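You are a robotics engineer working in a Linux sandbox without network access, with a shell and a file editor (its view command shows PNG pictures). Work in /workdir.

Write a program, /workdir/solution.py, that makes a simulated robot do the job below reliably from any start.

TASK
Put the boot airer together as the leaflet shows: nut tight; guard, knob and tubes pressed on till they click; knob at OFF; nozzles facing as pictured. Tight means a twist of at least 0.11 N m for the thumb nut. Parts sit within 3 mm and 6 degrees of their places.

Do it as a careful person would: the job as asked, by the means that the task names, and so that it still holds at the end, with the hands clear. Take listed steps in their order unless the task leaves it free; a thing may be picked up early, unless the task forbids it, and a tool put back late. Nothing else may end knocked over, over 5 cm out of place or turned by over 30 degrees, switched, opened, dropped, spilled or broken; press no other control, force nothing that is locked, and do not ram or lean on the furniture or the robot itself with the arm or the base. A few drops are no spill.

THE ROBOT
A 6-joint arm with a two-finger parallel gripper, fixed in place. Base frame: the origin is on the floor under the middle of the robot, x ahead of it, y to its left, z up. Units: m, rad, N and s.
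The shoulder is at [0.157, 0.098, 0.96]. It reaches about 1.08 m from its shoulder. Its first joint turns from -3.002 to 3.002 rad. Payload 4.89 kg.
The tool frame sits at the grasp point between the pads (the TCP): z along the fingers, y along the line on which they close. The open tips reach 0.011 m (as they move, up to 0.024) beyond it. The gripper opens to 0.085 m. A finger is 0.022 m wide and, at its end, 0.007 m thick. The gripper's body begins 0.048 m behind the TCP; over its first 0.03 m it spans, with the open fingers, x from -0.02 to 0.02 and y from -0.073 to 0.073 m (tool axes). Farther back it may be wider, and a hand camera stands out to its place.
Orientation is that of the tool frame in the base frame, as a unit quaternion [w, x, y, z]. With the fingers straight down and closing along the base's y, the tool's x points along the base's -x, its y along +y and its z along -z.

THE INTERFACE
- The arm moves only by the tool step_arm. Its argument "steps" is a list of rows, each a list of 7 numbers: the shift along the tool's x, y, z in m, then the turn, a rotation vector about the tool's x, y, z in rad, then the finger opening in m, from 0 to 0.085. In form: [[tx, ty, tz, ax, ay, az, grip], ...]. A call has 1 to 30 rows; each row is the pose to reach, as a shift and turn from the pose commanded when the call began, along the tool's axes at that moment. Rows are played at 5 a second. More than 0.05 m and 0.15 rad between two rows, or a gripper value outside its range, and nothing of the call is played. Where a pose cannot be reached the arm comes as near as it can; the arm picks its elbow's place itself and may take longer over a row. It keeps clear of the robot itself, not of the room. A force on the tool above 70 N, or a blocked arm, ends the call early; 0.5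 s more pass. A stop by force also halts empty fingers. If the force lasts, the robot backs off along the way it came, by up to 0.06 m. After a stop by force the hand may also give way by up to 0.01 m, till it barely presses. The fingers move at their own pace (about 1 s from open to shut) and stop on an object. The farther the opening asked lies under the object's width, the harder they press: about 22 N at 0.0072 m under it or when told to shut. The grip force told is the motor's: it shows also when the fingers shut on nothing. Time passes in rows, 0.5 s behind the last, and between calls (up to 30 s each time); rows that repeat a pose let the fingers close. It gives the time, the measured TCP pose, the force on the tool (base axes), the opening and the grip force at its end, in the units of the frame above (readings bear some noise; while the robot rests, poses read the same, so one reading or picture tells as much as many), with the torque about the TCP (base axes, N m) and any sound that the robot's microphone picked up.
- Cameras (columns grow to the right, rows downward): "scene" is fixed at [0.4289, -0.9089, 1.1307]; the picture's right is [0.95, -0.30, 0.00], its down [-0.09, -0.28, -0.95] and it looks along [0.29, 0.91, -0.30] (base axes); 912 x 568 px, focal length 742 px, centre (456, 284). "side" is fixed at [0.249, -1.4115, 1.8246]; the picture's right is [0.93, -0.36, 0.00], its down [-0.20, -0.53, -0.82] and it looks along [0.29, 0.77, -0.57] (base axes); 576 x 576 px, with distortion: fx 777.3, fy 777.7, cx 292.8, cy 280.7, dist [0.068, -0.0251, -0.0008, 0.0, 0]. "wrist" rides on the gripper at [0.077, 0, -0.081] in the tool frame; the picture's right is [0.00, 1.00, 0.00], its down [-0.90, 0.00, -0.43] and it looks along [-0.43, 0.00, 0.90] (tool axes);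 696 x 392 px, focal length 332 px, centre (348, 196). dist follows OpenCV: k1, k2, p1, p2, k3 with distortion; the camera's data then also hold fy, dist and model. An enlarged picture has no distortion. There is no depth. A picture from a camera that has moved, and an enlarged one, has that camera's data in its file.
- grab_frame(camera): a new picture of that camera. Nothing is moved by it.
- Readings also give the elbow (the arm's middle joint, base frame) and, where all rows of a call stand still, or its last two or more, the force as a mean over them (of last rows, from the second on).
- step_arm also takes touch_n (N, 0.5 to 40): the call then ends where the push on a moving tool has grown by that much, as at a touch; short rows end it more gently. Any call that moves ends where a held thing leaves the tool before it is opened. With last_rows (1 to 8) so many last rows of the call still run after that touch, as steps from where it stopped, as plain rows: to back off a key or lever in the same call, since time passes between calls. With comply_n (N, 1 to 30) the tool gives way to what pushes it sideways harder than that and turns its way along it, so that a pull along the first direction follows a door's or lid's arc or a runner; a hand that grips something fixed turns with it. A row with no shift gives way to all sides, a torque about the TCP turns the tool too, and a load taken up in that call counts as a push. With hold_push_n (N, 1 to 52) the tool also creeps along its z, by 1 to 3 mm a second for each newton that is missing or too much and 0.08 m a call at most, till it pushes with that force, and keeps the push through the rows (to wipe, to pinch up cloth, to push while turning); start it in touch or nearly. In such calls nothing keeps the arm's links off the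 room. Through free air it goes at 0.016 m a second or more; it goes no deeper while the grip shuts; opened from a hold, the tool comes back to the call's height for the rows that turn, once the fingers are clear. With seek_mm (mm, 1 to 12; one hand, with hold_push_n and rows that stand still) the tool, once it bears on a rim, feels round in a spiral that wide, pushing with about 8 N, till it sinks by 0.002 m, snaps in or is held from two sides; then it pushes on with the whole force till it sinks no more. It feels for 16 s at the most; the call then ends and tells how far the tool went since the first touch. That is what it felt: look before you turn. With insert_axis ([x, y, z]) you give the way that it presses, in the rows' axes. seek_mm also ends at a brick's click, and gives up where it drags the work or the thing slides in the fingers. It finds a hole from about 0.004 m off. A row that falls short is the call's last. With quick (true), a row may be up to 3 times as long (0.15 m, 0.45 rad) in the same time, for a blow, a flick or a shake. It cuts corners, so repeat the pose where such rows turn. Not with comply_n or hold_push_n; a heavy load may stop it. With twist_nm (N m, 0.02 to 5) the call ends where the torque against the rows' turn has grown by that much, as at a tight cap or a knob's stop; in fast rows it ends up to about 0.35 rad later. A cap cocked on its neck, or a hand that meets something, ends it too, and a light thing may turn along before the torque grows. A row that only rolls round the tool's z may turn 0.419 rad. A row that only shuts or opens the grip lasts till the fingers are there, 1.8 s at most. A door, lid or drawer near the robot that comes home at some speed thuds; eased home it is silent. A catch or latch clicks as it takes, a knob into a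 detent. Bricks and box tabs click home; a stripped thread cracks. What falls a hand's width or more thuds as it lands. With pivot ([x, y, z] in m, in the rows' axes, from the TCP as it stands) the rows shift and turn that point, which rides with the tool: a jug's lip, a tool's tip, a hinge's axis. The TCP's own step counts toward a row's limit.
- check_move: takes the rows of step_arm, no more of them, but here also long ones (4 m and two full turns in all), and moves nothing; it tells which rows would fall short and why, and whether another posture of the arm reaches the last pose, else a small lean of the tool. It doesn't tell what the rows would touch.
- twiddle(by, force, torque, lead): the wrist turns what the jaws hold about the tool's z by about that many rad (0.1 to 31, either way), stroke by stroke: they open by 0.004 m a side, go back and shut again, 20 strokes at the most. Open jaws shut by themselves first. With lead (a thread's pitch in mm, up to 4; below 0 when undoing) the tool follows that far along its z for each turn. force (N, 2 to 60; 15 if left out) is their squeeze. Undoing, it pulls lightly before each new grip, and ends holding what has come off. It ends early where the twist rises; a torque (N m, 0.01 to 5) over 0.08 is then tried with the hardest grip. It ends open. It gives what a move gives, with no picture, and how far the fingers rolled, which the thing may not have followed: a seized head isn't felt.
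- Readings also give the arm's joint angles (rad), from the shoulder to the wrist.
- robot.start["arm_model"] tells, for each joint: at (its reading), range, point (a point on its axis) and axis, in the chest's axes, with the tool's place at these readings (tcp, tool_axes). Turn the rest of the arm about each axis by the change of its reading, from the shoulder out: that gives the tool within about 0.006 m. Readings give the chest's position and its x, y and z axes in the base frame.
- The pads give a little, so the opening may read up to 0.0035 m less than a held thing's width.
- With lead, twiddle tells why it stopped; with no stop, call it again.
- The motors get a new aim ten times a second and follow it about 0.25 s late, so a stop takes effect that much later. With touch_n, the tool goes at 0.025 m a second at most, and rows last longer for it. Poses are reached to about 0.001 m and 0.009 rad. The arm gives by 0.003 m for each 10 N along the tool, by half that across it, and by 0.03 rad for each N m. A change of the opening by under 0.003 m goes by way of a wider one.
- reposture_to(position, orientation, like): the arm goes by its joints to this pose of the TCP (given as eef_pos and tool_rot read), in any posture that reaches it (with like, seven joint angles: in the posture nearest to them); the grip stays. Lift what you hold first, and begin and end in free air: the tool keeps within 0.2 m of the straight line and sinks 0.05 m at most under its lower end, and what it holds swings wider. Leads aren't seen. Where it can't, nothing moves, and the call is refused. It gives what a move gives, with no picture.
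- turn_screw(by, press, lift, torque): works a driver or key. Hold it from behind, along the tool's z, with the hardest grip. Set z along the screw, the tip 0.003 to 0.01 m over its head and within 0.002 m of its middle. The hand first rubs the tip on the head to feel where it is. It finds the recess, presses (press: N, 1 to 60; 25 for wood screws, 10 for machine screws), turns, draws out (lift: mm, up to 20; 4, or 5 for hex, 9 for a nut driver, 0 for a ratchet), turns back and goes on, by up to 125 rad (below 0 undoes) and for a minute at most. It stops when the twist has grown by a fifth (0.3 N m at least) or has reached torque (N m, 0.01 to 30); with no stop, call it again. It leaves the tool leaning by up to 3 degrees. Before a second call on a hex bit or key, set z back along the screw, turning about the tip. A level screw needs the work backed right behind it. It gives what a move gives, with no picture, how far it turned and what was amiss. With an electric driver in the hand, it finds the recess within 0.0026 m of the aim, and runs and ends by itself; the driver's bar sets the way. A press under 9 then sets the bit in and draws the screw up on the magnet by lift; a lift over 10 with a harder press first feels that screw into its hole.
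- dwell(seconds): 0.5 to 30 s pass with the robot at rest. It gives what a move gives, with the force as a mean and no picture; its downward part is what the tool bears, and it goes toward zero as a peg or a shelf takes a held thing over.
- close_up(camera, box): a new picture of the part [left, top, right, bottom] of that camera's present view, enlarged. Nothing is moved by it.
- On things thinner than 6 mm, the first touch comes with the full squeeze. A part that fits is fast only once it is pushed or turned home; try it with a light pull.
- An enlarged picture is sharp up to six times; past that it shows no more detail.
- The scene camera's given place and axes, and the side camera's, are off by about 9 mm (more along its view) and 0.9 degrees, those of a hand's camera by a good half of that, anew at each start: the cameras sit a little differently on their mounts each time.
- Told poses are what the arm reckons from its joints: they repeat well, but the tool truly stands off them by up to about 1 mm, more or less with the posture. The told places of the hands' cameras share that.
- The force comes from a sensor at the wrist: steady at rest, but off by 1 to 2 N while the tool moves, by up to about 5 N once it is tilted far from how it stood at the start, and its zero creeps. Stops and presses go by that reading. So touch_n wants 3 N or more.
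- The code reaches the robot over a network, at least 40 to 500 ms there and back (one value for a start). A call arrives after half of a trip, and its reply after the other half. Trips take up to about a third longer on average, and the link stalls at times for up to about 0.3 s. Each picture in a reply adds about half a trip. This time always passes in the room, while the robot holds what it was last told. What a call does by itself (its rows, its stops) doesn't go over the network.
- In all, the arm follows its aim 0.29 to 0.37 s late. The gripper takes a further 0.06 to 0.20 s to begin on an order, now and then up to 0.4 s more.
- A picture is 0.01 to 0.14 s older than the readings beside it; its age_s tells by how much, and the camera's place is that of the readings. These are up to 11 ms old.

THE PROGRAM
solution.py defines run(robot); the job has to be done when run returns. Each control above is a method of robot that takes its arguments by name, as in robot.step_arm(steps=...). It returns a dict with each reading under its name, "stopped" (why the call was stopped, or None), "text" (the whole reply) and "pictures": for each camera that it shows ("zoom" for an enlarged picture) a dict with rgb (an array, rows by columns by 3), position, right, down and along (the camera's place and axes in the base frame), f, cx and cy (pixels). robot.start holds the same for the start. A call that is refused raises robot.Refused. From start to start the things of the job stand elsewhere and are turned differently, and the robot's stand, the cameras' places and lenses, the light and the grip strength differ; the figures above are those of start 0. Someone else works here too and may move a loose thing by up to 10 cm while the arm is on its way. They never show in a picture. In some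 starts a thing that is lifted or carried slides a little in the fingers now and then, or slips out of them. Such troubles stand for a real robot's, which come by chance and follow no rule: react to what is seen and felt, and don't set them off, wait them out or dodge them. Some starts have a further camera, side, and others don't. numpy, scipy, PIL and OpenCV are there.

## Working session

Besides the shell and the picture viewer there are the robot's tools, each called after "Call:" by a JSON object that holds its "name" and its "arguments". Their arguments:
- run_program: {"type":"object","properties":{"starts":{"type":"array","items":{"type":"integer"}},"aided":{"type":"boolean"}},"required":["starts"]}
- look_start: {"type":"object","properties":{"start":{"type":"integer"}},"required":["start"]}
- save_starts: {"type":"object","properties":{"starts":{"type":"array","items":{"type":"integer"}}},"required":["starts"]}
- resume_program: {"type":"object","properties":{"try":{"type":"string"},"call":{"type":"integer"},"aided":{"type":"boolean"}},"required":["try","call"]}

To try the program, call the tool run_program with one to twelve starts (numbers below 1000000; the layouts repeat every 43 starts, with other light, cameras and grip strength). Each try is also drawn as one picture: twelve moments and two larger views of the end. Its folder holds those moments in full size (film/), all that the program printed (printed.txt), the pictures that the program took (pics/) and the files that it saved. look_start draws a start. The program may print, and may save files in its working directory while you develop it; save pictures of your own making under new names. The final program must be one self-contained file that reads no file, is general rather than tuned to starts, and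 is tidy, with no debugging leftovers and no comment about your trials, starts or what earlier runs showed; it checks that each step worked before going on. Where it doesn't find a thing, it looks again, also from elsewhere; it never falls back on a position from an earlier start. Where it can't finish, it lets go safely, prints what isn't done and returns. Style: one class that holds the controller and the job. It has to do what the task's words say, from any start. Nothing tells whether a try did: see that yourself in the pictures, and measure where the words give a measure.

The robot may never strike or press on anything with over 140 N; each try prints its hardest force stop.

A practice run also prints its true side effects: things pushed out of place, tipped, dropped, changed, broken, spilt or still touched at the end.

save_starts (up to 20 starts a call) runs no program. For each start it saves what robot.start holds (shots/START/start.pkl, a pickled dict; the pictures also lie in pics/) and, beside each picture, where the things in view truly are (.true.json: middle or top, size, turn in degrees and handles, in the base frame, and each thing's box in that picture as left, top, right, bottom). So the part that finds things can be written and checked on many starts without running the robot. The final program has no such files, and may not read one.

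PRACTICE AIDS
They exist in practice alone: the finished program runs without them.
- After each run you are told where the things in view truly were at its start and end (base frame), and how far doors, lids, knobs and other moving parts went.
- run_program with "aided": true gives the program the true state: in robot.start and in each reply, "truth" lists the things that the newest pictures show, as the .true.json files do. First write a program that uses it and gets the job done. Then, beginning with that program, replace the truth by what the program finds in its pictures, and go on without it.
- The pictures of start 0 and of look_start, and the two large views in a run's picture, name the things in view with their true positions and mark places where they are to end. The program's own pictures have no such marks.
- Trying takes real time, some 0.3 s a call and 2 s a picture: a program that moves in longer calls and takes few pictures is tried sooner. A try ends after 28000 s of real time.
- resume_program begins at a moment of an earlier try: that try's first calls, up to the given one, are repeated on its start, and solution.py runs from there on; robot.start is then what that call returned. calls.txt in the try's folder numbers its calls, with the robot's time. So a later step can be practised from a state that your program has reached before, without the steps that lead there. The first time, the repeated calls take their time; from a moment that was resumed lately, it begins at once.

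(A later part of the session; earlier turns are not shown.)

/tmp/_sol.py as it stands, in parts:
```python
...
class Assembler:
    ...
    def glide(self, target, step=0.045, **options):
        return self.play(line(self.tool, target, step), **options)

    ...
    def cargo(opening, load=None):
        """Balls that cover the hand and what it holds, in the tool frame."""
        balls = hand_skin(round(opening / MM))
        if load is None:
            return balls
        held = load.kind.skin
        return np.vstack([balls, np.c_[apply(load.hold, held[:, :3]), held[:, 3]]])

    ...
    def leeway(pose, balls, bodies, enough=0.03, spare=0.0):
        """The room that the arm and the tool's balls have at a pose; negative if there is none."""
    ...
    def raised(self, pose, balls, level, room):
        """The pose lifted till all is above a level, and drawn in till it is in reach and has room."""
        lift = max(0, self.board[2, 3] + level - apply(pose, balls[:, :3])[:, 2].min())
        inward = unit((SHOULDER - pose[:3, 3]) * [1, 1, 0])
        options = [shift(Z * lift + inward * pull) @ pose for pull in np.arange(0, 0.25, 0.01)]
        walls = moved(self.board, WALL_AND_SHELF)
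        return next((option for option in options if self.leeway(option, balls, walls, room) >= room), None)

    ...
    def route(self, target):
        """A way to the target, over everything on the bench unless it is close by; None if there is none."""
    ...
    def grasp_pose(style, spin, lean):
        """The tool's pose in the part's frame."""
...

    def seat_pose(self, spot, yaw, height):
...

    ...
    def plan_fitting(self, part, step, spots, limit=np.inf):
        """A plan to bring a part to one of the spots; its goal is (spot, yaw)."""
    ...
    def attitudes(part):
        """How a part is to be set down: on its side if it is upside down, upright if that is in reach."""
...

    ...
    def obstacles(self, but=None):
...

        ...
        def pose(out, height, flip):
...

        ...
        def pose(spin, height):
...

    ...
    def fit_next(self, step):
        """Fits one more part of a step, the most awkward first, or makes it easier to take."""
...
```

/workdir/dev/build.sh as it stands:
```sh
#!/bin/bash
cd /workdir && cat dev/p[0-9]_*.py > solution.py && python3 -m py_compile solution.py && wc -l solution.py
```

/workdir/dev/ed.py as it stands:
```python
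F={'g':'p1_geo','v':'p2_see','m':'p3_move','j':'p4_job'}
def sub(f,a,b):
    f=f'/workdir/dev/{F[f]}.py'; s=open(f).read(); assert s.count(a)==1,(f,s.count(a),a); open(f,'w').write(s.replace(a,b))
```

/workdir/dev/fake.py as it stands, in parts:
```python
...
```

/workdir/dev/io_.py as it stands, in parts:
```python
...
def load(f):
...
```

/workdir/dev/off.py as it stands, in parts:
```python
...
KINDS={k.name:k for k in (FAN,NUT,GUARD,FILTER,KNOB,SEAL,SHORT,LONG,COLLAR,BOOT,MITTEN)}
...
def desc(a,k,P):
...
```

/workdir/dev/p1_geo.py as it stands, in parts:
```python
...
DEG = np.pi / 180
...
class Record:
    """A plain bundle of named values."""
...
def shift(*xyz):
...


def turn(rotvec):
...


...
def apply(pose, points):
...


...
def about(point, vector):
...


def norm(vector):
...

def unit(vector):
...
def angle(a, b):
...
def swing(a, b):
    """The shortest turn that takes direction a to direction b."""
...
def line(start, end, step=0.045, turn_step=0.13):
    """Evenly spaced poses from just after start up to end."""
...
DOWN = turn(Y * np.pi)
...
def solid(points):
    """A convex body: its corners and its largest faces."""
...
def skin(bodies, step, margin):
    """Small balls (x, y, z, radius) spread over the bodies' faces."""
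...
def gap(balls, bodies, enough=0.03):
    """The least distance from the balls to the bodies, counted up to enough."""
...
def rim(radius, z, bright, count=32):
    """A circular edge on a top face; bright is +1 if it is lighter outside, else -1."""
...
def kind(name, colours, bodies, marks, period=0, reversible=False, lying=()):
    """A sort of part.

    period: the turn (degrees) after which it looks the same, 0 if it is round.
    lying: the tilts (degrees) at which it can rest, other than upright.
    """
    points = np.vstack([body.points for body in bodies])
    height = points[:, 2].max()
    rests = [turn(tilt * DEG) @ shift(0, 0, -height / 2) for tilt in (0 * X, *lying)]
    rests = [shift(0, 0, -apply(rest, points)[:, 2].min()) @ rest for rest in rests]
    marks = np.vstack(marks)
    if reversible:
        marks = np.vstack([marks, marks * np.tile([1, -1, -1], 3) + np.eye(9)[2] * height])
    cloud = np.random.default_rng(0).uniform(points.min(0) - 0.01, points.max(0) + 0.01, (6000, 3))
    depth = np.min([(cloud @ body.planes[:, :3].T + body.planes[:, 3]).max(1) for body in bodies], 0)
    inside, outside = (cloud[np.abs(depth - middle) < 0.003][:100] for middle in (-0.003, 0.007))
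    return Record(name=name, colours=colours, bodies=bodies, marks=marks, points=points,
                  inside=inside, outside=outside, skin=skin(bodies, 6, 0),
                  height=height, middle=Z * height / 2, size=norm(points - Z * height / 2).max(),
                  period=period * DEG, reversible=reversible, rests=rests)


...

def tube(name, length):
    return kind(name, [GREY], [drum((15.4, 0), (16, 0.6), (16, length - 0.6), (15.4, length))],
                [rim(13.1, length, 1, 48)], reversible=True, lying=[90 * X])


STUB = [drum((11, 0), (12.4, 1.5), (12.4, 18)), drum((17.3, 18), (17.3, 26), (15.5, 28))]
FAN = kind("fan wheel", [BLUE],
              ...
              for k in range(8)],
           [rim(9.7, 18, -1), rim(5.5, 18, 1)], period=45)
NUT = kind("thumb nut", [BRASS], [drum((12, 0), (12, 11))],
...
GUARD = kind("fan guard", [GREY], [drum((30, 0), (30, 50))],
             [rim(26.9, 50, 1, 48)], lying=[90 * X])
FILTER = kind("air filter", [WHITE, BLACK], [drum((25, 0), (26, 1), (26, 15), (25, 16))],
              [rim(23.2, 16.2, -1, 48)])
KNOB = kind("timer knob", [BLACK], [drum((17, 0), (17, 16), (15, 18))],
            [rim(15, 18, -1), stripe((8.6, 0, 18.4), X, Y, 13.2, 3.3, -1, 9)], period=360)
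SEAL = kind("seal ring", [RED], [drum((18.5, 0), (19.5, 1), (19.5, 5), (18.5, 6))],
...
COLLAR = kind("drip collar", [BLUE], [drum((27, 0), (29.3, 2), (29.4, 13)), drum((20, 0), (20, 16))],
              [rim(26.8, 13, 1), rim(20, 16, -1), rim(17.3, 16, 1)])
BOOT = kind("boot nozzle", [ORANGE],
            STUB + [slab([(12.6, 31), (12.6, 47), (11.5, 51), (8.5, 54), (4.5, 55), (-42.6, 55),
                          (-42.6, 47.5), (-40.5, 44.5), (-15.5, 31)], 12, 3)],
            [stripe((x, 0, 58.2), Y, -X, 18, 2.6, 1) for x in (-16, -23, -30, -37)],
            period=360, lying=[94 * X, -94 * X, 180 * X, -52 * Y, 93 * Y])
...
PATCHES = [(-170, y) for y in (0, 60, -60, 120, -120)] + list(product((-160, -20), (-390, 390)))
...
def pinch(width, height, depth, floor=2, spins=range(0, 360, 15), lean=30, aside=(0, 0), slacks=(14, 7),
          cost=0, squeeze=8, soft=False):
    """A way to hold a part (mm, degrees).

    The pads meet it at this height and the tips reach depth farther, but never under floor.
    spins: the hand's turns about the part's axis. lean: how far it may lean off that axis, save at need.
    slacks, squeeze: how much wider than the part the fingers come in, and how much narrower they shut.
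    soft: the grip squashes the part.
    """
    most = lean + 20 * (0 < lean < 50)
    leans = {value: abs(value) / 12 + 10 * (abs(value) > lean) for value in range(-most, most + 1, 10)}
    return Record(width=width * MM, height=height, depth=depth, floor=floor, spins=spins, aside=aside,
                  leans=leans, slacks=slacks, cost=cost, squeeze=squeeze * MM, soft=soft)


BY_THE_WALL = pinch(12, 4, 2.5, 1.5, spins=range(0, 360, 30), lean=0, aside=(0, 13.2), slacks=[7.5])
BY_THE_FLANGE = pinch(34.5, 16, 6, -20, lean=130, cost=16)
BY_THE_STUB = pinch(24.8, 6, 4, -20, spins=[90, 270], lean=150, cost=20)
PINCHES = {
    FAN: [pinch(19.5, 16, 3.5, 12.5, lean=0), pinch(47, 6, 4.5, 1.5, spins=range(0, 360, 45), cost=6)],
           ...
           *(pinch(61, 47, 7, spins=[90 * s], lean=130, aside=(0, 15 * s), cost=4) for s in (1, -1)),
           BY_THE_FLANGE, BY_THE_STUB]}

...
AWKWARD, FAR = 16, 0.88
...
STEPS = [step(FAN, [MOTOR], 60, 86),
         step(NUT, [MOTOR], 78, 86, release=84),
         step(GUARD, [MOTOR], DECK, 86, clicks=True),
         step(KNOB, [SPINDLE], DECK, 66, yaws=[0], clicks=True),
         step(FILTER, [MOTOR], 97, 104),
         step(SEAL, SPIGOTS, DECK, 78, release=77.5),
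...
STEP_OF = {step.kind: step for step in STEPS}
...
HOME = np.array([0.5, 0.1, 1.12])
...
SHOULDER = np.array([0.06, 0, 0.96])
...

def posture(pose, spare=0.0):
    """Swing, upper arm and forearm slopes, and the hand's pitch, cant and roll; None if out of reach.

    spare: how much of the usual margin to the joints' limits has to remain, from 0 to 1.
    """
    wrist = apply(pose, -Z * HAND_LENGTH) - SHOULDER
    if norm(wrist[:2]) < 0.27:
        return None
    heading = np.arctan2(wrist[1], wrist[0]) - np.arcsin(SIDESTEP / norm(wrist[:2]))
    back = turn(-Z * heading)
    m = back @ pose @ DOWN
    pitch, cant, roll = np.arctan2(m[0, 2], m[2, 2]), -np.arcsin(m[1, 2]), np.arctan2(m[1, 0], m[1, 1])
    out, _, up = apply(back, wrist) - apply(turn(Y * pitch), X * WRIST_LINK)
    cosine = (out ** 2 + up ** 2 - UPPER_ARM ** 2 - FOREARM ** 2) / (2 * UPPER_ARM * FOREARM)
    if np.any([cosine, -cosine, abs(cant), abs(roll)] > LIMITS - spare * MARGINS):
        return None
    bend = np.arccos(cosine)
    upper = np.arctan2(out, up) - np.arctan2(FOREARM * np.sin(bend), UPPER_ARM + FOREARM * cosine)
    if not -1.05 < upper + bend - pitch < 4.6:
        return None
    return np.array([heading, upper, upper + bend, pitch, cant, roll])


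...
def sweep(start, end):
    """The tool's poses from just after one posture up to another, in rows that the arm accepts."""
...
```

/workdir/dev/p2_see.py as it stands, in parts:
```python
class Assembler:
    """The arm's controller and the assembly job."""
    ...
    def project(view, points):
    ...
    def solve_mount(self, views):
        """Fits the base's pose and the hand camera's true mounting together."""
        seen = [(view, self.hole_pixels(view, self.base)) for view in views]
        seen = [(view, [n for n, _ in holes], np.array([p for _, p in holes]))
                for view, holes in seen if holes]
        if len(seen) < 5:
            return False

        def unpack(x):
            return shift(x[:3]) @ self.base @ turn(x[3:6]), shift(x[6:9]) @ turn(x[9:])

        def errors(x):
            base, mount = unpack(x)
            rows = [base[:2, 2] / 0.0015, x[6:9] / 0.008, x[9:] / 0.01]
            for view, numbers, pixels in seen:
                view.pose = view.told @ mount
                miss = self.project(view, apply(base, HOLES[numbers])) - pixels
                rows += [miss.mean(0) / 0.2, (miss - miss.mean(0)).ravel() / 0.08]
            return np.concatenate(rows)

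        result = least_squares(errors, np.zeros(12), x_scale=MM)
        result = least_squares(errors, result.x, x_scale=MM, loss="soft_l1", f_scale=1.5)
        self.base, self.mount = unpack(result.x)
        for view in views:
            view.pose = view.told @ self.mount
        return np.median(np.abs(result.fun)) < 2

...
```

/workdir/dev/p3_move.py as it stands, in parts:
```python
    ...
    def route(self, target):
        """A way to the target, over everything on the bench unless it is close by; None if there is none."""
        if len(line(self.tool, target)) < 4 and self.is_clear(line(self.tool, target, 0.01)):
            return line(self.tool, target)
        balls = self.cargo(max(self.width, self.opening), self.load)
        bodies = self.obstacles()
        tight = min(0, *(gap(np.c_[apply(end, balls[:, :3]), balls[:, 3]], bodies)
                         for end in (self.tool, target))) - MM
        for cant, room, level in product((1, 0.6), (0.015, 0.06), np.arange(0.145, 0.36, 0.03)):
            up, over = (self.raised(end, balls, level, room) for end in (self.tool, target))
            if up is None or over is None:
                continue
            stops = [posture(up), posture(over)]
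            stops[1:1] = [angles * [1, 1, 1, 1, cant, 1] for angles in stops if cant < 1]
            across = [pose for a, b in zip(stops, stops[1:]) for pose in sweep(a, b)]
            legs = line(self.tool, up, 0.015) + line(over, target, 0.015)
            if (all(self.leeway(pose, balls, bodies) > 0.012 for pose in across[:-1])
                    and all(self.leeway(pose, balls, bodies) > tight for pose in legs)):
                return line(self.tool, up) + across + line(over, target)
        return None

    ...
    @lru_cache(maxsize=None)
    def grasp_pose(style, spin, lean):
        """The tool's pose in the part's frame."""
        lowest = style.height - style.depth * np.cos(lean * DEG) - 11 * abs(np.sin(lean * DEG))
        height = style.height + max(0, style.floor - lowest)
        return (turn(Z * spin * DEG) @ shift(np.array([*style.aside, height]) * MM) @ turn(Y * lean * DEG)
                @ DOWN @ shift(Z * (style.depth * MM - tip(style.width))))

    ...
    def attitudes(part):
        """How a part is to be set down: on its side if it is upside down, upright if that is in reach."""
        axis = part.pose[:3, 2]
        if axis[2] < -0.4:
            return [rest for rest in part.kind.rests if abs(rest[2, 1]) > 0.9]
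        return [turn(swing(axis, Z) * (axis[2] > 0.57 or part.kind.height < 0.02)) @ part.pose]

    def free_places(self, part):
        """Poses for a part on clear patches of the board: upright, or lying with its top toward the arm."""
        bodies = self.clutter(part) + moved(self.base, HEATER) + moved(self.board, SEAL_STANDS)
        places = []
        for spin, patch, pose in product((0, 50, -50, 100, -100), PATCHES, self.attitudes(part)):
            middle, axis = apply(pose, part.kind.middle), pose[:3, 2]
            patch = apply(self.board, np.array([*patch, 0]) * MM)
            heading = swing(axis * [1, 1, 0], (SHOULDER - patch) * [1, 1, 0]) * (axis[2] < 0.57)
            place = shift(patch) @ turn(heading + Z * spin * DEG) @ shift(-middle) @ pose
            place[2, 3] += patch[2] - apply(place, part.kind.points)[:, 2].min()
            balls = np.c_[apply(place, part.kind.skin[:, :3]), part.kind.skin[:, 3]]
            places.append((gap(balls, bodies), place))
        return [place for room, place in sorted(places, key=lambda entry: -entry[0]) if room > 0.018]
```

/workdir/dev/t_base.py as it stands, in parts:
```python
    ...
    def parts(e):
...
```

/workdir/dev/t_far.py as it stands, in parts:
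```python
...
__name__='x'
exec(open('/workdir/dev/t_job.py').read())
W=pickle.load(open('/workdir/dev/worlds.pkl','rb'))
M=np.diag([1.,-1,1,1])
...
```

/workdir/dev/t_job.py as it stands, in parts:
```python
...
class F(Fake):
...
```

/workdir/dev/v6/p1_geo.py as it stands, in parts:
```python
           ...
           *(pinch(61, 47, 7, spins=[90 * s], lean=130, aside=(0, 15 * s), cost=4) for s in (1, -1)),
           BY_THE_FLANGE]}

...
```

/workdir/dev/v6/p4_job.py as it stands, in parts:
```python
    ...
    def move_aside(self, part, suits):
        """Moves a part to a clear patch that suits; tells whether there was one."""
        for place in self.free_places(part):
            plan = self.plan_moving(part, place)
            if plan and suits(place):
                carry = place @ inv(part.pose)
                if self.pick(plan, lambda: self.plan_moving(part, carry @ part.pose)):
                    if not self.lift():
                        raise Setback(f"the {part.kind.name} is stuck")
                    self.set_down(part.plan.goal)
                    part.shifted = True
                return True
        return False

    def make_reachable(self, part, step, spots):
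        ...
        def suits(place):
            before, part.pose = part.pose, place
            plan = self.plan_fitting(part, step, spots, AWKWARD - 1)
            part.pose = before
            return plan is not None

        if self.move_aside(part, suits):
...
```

```bash
cd /workdir; export OMP_NUM_THREADS=1; cat > /tmp/e.py <<'E'
exec(open('/workdir/dev/ed.py').read())
sub('g','''           BY_THE_FLANGE, BY_THE_STUB]}''','''           BY_THE_FLANGE]}''')
sub('g','''BY_THE_STUB = pinch(24.8, 6, 4, -20, spins=[90, 270], lean=150, cost=20)
''','')
sub('g',"-20, lean=130, cost=16)","-20, lean=150, cost=16)")
E
python3 /tmp/e.py; bash dev/build.sh; cat > dev/t_rest.py <<'E'
"""random rests: t_rest.py 'kind name' n rest..."""
__name__='x'
exec(open('/workdir/dev/t_job.py').read())
W=pickle.load(open('/workdir/dev/worlds.pkl','rb')); os.chdir('/tmp'); rng=np.random.default_rng(1)
kind=KINDS[sys.argv[1]]; st=STEP_OF[kind]
for r in map(int,sys.argv[3:]):
  res=[]
  for i in range(int(sys.argv[2])):
    w=W[rng.choice(list(W))]; a=Assembler(F(0)); out=[]
    def log(*x):
        if x[0] in('SETBACK','plan'):
            t=' '.join(map(str,x[2:] or x[1:]))
            if t not in out: out.append(t)
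    a.clings=lambda p:False; a.log=log; a.keep=lambda *x:None; a.refit=lambda part,start,*x:(start,1.0)
    sd=a.set_down
    def set_down(place):
        p=a.load; sd(place); p.pose=place
    a.set_down=set_down
    a.base=a.board=w['base']; a.leaflet=[solid(p) for p in w['leaflet']]
    a.parts=[Record(kind=s.kind,pose=a.seat_pose(sp,(s.yaws or [0])[0],s.seat),seat=sp,shifted=False) for s in STEPS[:STEPS.index(st)] for sp in s.spots]
    a.parts+=[Record(kind=KINDS[n],pose=p,seat=None,shifted=False) for n,p in w['parts'] if STEPS.index(STEP_OF[KINDS[n]])>STEPS.index(st)]
    while True:
        x,y=rng.uniform(-.26,.25),rng.uniform(-.53,.5); z=0 if x<.11 and abs(y)<.45 else -.01
        P=a.base@shift(x,y,z+.0002)@turn(Z*rng.uniform(0,7))@kind.rests[r]
        if gap(np.c_[apply(P,kind.skin[:,:3]),kind.skin[:,3]],a.obstacles())>0: break
    p=Record(kind=kind,pose=P,seat=None,shifted=False); a.parts.append(p); a.glide(shift(HOME)@DOWN); t=time.time()
    for n in range(4):
        try: a.fit_next(st)
        except Setback as e: log('SETBACK',e); break
        if p.seat: break
    res.append(f'{n+1 if p.seat else "X"}/{time.time()-t:.0f}s')
    if not p.seat or os.environ.get('V'): print('  ',r,f"r{norm((P[:3,3]-SHOULDER)[:2]):.2f}",desc(a,kind,P),out,flush=True)
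  print(kind.name,r,*res,flush=True)
E
python3 dev/t_rest.py 'boot nozzle' 12 1 3 4 5; python3 dev/t_rest.py 'mitten nozzle' 12 1 2;  python3 dev/t_rest.py 'fan guard' 12 1; python3 dev/t_rest.py 'thumb nut' 12 1
```

```text
1675 solution.py
   1 r1.10 [240.2 460.5   7.2] tilt 94.0 yaw -69.3 ['the boot nozzle cannot be taken']
boot nozzle 1 2/3s 2/2s X/1s 1/1s 1/0s 1/1s 1/0s 1/0s 2/3s 2/1s 1/0s 1/1s
   3 r0.95 [235.6 267.9  19.2] tilt 180.0 yaw -42.7 ['the boot nozzle cannot be taken']
   3 r0.65 [-62.2 285.4  29.2] tilt 180.0 yaw -117.3 ['29.7 (4, 90.0, 150, 48) aside', 'there is no clear way for the arm']
boot nozzle 3 2/15s 2/12s 2/17s 2/33s X/19s 2/30s 2/19s 2/20s 2/23s 2/15s 2/18s X/30s
   4 r0.83 [231.2 246.   16.9] tilt 52.0 yaw 135.5 ['7.9 (0, 0.0, 40, 44) ((50, -62), 0)', 'there is no clear way for the arm']
boot nozzle 4 1/1s 2/1s 1/0s 2/3s 1/0s 1/0s 1/0s 2/2s 1/0s 1/1s 1/0s X/2s
   5 r0.52 [ -62.8 -180.6   17.3] tilt 93.0 yaw 170.7 ['the boot nozzle cannot be taken']
   5 r0.95 [151.8 280.4   7.3] tilt 93.0 yaw -172.9 ['the boot nozzle cannot be taken']
   5 r0.98 [-56.4 445.4  17.3] tilt 93.0 yaw 80.2 ['the boot nozzle cannot be taken']
boot nozzle 5 X/11s 2/1s 1/0s 1/0s X/5s 2/2s 1/0s 1/0s X/9s 2/2s 2/1s 1/0s
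   1 r1.11 [240.2 460.5   5.3] tilt 99.0 yaw -69.3 ['the mitten nozzle cannot be taken']
   1 r0.87 [ 164.  -465.4    5.3] tilt 99.0 yaw -28.9 ['13.2 (1, 270.0, -60, 64) ((-20, -128), 90)', 'there is no clear way for the arm']
mitten nozzle 1 2/2s 2/2s X/1s 1/0s 1/0s 1/0s 1/0s 1/0s 1/0s 2/1s X/3s 1/1s
   2 r0.98 [143.5 252.   12.3] tilt 75.0 yaw -120.6 ['the mitten nozzle cannot be taken']
   2 r1.12 [ 201.6 -512.7   12.3] tilt 75.0 yaw 121.7 ['the mitten nozzle cannot be taken']
   2 r0.84 [ 249.5 -260.    12.3] tilt 75.0 yaw -19.5 ['the mitten nozzle cannot be taken']
mitten nozzle 2 2/1s 2/2s 1/0s X/7s 1/0s 1/0s 1/0s 1/1s 2/2s 1/0s X/1s X/6s
fan guard 1 1/1s 1/1s 1/0s 1/1s 1/1s 1/0s 1/1s 1/1s 1/0s 1/1s 1/1s 1/0s
   1 r0.87 [ 224.7 -381.5    2.2] tilt 90.0 yaw 20.5 ['the thumb nut cannot be taken']
   1 r0.74 [124.3  24.3   2.2] tilt 90.0 yaw 132.2 ['the thumb nut cannot be taken']
   1 r0.51 [-105.4  -62.9   12.2] tilt 90.0 yaw 53.8 ['0.2 (0, 30.0, 0, 46) aside', 'the thumb nut cannot be taken']
   1 r0.58 [ -54.4 -320.4   12.2] tilt 90.0 yaw 105.2 ['0.0 (0, 0.0, 0, 46) aside', '0.2 (0, 180.0, 0, 32) aside', 'the thumb nut cannot be taken']
   1 r0.77 [-178.1  469.     2.2] tilt 90.0 yaw -153.0 ['14.8 (1, 90.0, 120, 64) aside', 'the thumb nut cannot be taken']
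   1 r0.92 [ 207.8 -489.2    2.2] tilt 90.0 yaw -148.0 ['the thumb nut cannot be taken']
   1 r0.87 [ -25.7 -465.8    2.2] tilt 90.0 yaw -102.8 ['0.0 (0, 0.0, 0, 46) aside', 'the thumb nut cannot be taken']
   1 r0.65 [  42.4 -262.1   12.2] tilt 90.0 yaw -23.1 ['0.1 (0, 11.25, 0, 48) aside', 'the thumb nut cannot be taken']
thumb nut 1 X/1s X/1s X/4s X/6s 2/5s 2/2s X/2s 3/6s X/1s X/2s X/2s 3/3s
```

```bash
cd /workdir; export OMP_NUM_THREADS=1; python3 - <<'E'
s=open('/workdir/dev/t_rest.py').read()
s=s.replace("    a.set_down=set_down\n","""    a.set_down=set_down
    tv=a.travel
    def travel(T):
        if a.route(T) is None:
            balls=a.cargo(max(a.width,a.opening),a.load); B=a.obstacles()
            print('   noroute load',bool(a.load),posture(a.tool),posture(T))
            for level in (.145,.235,.325):
                up,ov=(a.raised(e,balls,level,.015) for e in (a.tool,T))
                print('     ',level,[None if e is None else posture(e).round(2) for e in (up,ov)])
                if up is not None and ov is not None: print('      ',[round(min(a.leeway(p,balls,B) for p in L),3) for L in (line(a.tool,up,.015),sweep(posture(up),posture(ov)),line(ov,T,.015))])
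        tv(T)
    a.travel=travel
""")
open('/workdir/dev/t_rest.py','w').write(s)
E
python3 dev/t_rest.py 'boot nozzle' 12 1 3 4 | cut -c1-200; python3 dev/t_rest.py 'mitten nozzle' 12 1 | cut -c1-200
```

```text
   1 r1.10 [240.2 460.5   7.2] tilt 94.0 yaw -69.3 ['the boot nozzle cannot be taken']
boot nozzle 1 2/3s 2/3s X/1s 1/1s 1/1s 1/1s 1/1s 1/1s 2/4s 2/2s 1/1s 1/1s
   3 r0.95 [235.6 267.9  19.2] tilt 180.0 yaw -42.7 ['the boot nozzle cannot be taken']
   noroute load True [ 0.4784  0.5758  2.4479 -0.3208 -0.4201 -0.8882] [-0.811   1.081   1.9224  0.9709 -0.1375  0.0934]
      0.145 [array([ 0.48,  0.39,  2.18, -0.32, -0.42, -0.89]), array([-0.81,  0.99,  1.71,  0.97, -0.14,  0.09])]
       [np.float64(0.029), np.float64(-0.015), 0.03]
      0.235 [array([ 0.48,  0.28,  1.96, -0.32, -0.42, -0.89]), array([-0.81,  0.98,  1.49,  0.97, -0.14,  0.09])]
       [np.float64(0.029), np.float64(-0.005), 0.03]
      0.325 [array([ 0.48,  0.23,  1.74, -0.32, -0.42, -0.89]), array([-0.82,  0.96,  1.27,  0.97, -0.14,  0.1 ])]
       [np.float64(0.029), np.float64(-0.034), 0.03]
   3 r0.65 [-62.2 285.4  29.2] tilt 180.0 yaw -117.3 ['29.7 (4, 90.0, 150, 48) aside', 'there is no clear way for the arm']
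boot nozzle 3 2/16s 2/14s 2/17s 2/34s X/19s 2/30s 2/18s 2/19s 2/23s 2/16s 2/19s X/31s
   noroute load True [0.131  1.121  1.7635 0.1323 0.1626 2.2612] [-0.1912  0.7631  1.5968  0.6857 -0.1328  0.1608]
      0.145 [array([0.13, 1.09, 1.47, 0.13, 0.16, 2.26]), array([-0.21,  0.54,  1.75,  0.68, -0.14,  0.18])]
       [0.03, np.float64(0.005), np.float64(0.01)]
      0.235 [None, array([-0.23,  0.4 ,  1.72,  0.68, -0.15,  0.19])]
      0.325 [None, array([-0.24,  0.29,  1.53,  0.68, -0.16,  0.2 ])]
   4 r0.83 [231.2 246.   16.9] tilt 52.0 yaw 135.5 ['7.9 (0, 0.0, 40, 44) ((50, -62), 0)', 'there is no clear way for the arm']
boot nozzle 4 1/1s 2/1s 1/1s 2/4s 1/0s 1/1s 1/1s 2/2s 1/1s 1/1s 1/0s X/4s
   1 r1.11 [240.2 460.5   5.3] tilt 99.0 yaw -69.3 ['the mitten nozzle cannot be taken']
   noroute load False [-0.078  -0.1433  1.6184 -0.      0.      0.078 ] [-0.9539  1.3588  1.6446  0.3379  0.6021 -1.016 ]
      0.145 [array([-0.08, -0.14,  1.62, -0.  ,  0.  ,  0.08]), array([-0.96,  1.19,  1.53,  0.34,  0.6 , -1.01])]
       [0.03, np.float64(-0.036), 0.03]
      0.235 [array([-0.08, -0.14,  1.62, -0.  ,  0.  ,  0.08]), array([-0.97,  1.12,  1.37,  0.35,  0.6 , -1.  ])]
       [0.03, np.float64(-0.048), 0.03]
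      0.325 [array([-0.08, -0.14,  1.62, -0.  ,  0.  ,  0.08]), array([-0.98,  0.98,  1.27,  0.36,  0.59, -0.98])]
       [0.03, np.float64(-0.026), 0.03]
   1 r0.87 [ 164.  -465.4    5.3] tilt 99.0 yaw -28.9 ['13.2 (1, 270.0, -60, 64) ((-20, -128), 90)', 'there is no clear way for the arm']
mitten nozzle 1 2/3s 2/3s X/1s 1/1s 1/1s 1/0s 1/1s 1/1s 1/1s 2/2s X/5s 1/1s
```

```bash
cd /workdir; export OMP_NUM_THREADS=1; cat > /tmp/e.py <<'E'
exec(open('/workdir/dev/ed.py').read())
sub('m',"for cant, room, level in product((1, 0.6), (0.015","for detour, room, level in product(DETOURS, (0.015")
sub('m',"[angles * [1, 1, 1, 1, cant, 1] for angles in stops if cant < 1]","[angles + (TUCKED - angles) * detour for angles in stops if any(detour)]")
sub('g','''

def posture(''','''# A compact posture, and how far each joint goes toward it on a detour.
TUCKED = np.array([0, 0.1, 1.7, 0, 0, 0])
DETOURS = [(0, 0, 0, 0, 0, 0), (0, 0, 0, 0, 0.4, 0), (0, 0.5, 0.5, 0, 0.2, 0), (0, 1, 1, 0.5, 0.4, 0)]


def posture(''')
# general tipping
sub('g','''    most = lean + 20 * (0 < lean < 50)
    leans = {value: abs(value) / 12 + 10 * (abs(value) > lean) for value in range(-most, most + 1, 10)}
''','''    most = 150 if lean and not soft else lean
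    leans = {value: abs(value) / 12 + 10 * (abs(value) > lean) for value in range(-most, most + 1, 10)}
''')
sub('m','''    def grasp_pose(style, spin, lean):
        """The tool's pose in the part's frame."""
        lowest = style.height - style.depth * np.cos(lean * DEG) - 11 * abs(np.sin(lean * DEG))
        height = style.height + max(0, style.floor - lowest)
''','''    def grasp_pose(style, spin, lean):
        """The tool's pose in the part's frame."""
        reach = style.depth * abs(np.cos(lean * DEG)) + 11 * abs(np.sin(lean * DEG))
        height = max(style.height, style.floor + reach) if abs(lean) <= 90 else min(style.height, style.roof - reach)
''')
E
python3 /tmp/e.py; grep -n -A32 "^def pinch" dev/p1_geo.py
```

```text
298:def pinch(width, height, depth, floor=2, spins=range(0, 360, 15), lean=30, aside=(0, 0), slacks=(14, 7),
299-          cost=0, squeeze=8, soft=False):
300-    """A way to hold a part (mm, degrees).
301-
302-    The pads meet it at this height and the tips reach depth farther, but never under floor.
303-    spins: the hand's turns about the part's axis. lean: how far it may lean off that axis, save at need.
304-    slacks, squeeze: how much wider than the part the fingers come in, and how much narrower they shut.
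305-    soft: the grip squashes the part.
306-    """
307-    most = 150 if lean and not soft else lean
308-    leans = {value: abs(value) / 12 + 10 * (abs(value) > lean) for value in range(-most, most + 1, 10)}
309-    return Record(width=width * MM, height=height, depth=depth, floor=floor, spins=spins, aside=aside,
310-                  leans=leans, slacks=slacks, cost=cost, squeeze=squeeze * MM, soft=soft)
311-
312-
313-BY_THE_WALL = pinch(12, 4, 2.5, 1.5, spins=range(0, 360, 30), lean=0, aside=(0, 13.2), slacks=[7.5])
314-BY_THE_FLANGE = pinch(34.5, 16, 6, -20, lean=150, cost=16)
315-PINCHES = {
316-    FAN: [pinch(19.5, 16, 3.5, 12.5, lean=0), pinch(47, 6, 4.5, 1.5, spins=range(0, 360, 45), cost=6)],
317-    NUT: [pinch(23.5, 7, 5, lean=20)],
318-    GUARD: [pinch(59.5, 38, 10, lean=130)],
319-    KNOB: [pinch(33.5, 10, 7, spins=np.arange(11.25, 360, 22.5), lean=40)],
320-    FILTER: [pinch(52, 12, 3.3, 8.7, lean=20)],
321-    SEAL: [BY_THE_WALL,
322-           *(pinch(39, 3, depth, -20, lean=90, cost=3 - depth, squeeze=13, soft=True) for depth in (3, 1.7, 0.5))],
323-    SHORT: [pinch(32, 64 - 16 * n, 8, lean=130, cost=1.6 * n) for n in range(3)],
324-    LONG: [pinch(32, 109 - 16 * n, 8, lean=130, cost=1.6 * n) for n in range(4)],
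325-    COLLAR: [pinch(58, 8, 5.5)],
326-    MITTEN: [pinch(18, 60, 10, spins=[0, 180], lean=50),
327-             pinch(50.5, 51, 7, spins=[90, 270], lean=130, cost=4), BY_THE_FLANGE],
328-    BOOT: [*(pinch(30, 47, 8, spins=[90 - 90 * s], lean=50, aside=(-5 * s, 0)) for s in (1, -1)),
329-           *(pinch(61, 47, 7, spins=[90 * s], lean=130, aside=(0, 15 * s), cost=4) for s in (1, -1)),
330-           BY_THE_FLANGE]}
```

```bash
cd /workdir; export OMP_NUM_THREADS=1; cat > /tmp/e.py <<'E'
exec(open('/workdir/dev/ed.py').read())
sub('g','''def pinch(width, height, depth, floor=2, spins=range(0, 360, 15), lean=30, aside=(0, 0), slacks=(14, 7),
          cost=0, squeeze=8, soft=False):''','''def pinch(width, height, depth, floor=2, roof=np.inf, spins=range(0, 360, 15), lean=30, aside=(0, 0),
          slacks=(14, 7), cost=0, squeeze=8, soft=False):''')
sub('g','''farther, but never under floor.
''','''farther, but never under floor nor, where
    they come from the part's underside, over roof.
''')
sub('g',"most = 150 if lean and not soft else lean","most = 150 if roof < np.inf else lean + 20 * (0 < lean < 50)")
sub('g',"pinch(47, 6, 4.5, 1.5, spins","pinch(47, 6, 9, 1.5, 14, spins")
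sub('g',"pinch(23.5, 7, 5, lean=20)","pinch(23.5, 6, 9, 2, 9, lean=20)")
sub('g',"pinch(59.5, 38, 10, lean=130)","pinch(59.5, 38, 10, 2, 40, lean=130)")
sub('g',"pinch(33.5, 10, 7, spins","pinch(33.5, 9, 9, 3, 16, spins")
sub('g',"[pinch(52, 12, 3.3, 8.7, lean=20)]","[pinch(52, 8, 9, 8.7, lean=20), pinch(52, 8, 9, 2, 14, cost=8)]")
sub('g',"pinch(58, 8, 5.5)","pinch(58, 8, 9, 2.5, 14)")
sub('g',"height=height, middle=","height=height, flat=height < 0.02, middle=")
sub('g',"height / 2, size=norm(points - Z * height / 2).max(),\n                  period","height / 2,\n                  size=norm(points - Z * height / 2).max(), period")
sub('m','''        """How a part is to be set down: on its side if it is upside down, upright if that is in reach."""
        axis = part.pose[:3, 2]
        if axis[2] < -0.4:
            return [rest for rest in part.kind.rests if abs(rest[2, 1]) > 0.9]
        return [turn(swing(axis, Z) * (axis[2] > 0.57 or part.kind.height < 0.02)) @ part.pose]
''','''        """How a part may be set down: poses, each with the share of its tilt that is taken out.

        One that is upside down goes on its side first; a flat one falls upright from a small tilt.
        """
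        kind, upright = part.kind, part.pose[2, 2]
        if upright < -0.4:
            sides = kind.rests[1:3] if kind is BOOT else [turn(X * np.pi / 2) @ turn(Z * (n + 0.25) * np.pi / 2)
                                                          for n in range(4)]
            return list(product(sides, (0.12, 0) if kind.flat else [0]))
        return list(product([part.pose], [1] if upright > 0.57 else (1, 0.7) if kind.flat else [0]))
''')
sub('m',"for spin, patch, pose in product((0, 50, -50, 100, -100), PATCHES, self.attitudes(part)):","for spin, patch, (pose, share) in product((0, 50, -50, 100, -100), PATCHES, self.attitudes(part)):")
sub('m',"turn(heading + Z * spin * DEG) @ shift(-middle) @ pose","turn(heading + Z * spin * DEG) @ turn(swing(axis, Z) * share) @ shift(-middle) @ pose")
sub('j',"part.shifted = True","part.shifted = not on_edge(part)")
sub('j',"self.plan_fitting(part, step, spots, AWKWARD - 1)","self.plan_fitting(part, step, spots, AWKWARD - 1) or on_edge(part)")
sub('j','''            return plan is not None
''','''            return bool(plan)
''')
sub('g','''def tube(name''','''def on_edge(part):
    return part.kind.flat and part.pose[2, 2] < 0.57


def tube(name''')
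sub('v','''        for view in views:
            pixels = self.project(view, apply(pose, spokes))
''','''        for view in (view for view in views if unit(view.pose[:3, 3] - pose[:3, 3]) @ pose[:3, 2] > 0.25):
            pixels = self.project(view, apply(pose, spokes))
''')
sub('g',"period=45)","period=45,\n           lying=[apply(turn(Z * 22.5 * DEG), tilt * X) for tilt in (90, 150, 180)])")
sub('g',"[rim(26.9, 50, 1, 48)], lying=[90 * X])","[rim(26.9, 50, 1, 48)], lying=TOPPLED)")
sub('g',"[rim(23.2, 16.2, -1, 48)])","[rim(23.2, 16.2, -1, 48)], lying=TOPPLED)")
sub('g',"-1, 9)], period=360)","-1, 9)], period=360, lying=TOPPLED)")
sub('g',"rim(17.3, 16, 1)])","rim(17.3, 16, 1)], lying=TOPPLED)")
sub('g',"STUB = [drum","TOPPLED = [90 * X, 180 * X]\nSTUB = [drum")
E
python3 /tmp/e.py; bash dev/build.sh; python3 - <<'E'
s=open('/workdir/dev/t_rest.py').read()
s=s.replace("p=a.load; sd(place); p.pose=place","""p=a.load; sd(place); ax=place[:3,2]; t=angle(ax,Z)
        if p.kind.flat and t>.01:
            place=about(apply(place,p.kind.middle),swing(ax,Z)*(1 if t<1 else (t-np.pi/2)/t))@place; place[2,3]+=a.base[2,3]-apply(place,p.kind.points)[:,2].min()
        p.pose=place""")
open('/workdir/dev/t_rest.py','w').write(s)
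E
python3 dev/t_rest.py 'thumb nut' 12 1| cut -c1-220; V=1 timeout 500 python3 dev/t_rest.py 'timer knob' 5 2 | cut -c1-220
```

```text
1690 solution.pyTraceback (most recent call last):
  File "/workdir/dev/t_rest.py", line 42, in <module>
    try: a.fit_next(st)
         ~~~~~~~~~~^^^^
  File "/tmp/_sol.py", line 1599, in fit_next
    plans = [plan for plan in (self.plan_fitting(part, step, spots, AWKWARD) for part in parts) if plan]
                              ^^^^^^^^^^^^^^^^^^^^^^^^^^^^^^^^^^^^^^^^^^^^^^^^^^^^^^^^^^^^^^^^^
  File "/tmp/_sol.py", line 1599, in <genexpr>
    plans = [plan for plan in (self.plan_fitting(part, step, spots, AWKWARD) for part in parts) if plan]
                               ~~~~~~~~~~~~~~~~~^^^^^^^^^^^^^^^^^^^^^^^^^^^^
  File "/tmp/_sol.py", line 1102, in plan_fitting
    return self.choose_grasp(part, placing, limit)
           ~~~~~~~~~~~~~~~~~^^^^^^^^^^^^^^^^^^^^^^
  File "/tmp/_sol.py", line 1056, in choose_grasp
    tool = frame @ self.grasp_pose(style, spin, lean)
                   ~~~~~~~~~~~~~~~^^^^^^^^^^^^^^^^^^^
  File "/tmp/_sol.py", line 1019, in grasp_pose
    height = max(style.height, style.floor + reach) if abs(lean) <= 90 else min(style.height, style.roof - reach)
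                                                                                              ^^^^^^^^^^
AttributeError: 'Record' object has no attribute 'roof'
Traceback (most recent call last):
  File "/workdir/dev/t_rest.py", line 42, in <module>
    try: a.fit_next(st)
         ~~~~~~~~~~^^^^
  File "/tmp/_sol.py", line 1599, in fit_next
    plans = [plan for plan in (self.plan_fitting(part, step, spots, AWKWARD) for part in parts) if plan]
                              ^^^^^^^^^^^^^^^^^^^^^^^^^^^^^^^^^^^^^^^^^^^^^^^^^^^^^^^^^^^^^^^^^
  File "/tmp/_sol.py", line 1599, in <genexpr>
    plans = [plan for plan in (self.plan_fitting(part, step, spots, AWKWARD) for part in parts) if plan]
                               ~~~~~~~~~~~~~~~~~^^^^^^^^^^^^^^^^^^^^^^^^^^^^
  File "/tmp/_sol.py", line 1102, in plan_fitting
    return self.choose_grasp(part, placing, limit)
           ~~~~~~~~~~~~~~~~~^^^^^^^^^^^^^^^^^^^^^^
  File "/tmp/_sol.py", line 1056, in choose_grasp
    tool = frame @ self.grasp_pose(style, spin, lean)
                   ~~~~~~~~~~~~~~~^^^^^^^^^^^^^^^^^^^
  File "/tmp/_sol.py", line 1019, in grasp_pose
    height = max(style.height, style.floor + reach) if abs(lean) <= 90 else min(style.height, style.roof - reach)
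                                                                                              ^^^^^^^^^^
AttributeError: 'Record' object has no attribute 'roof'
```

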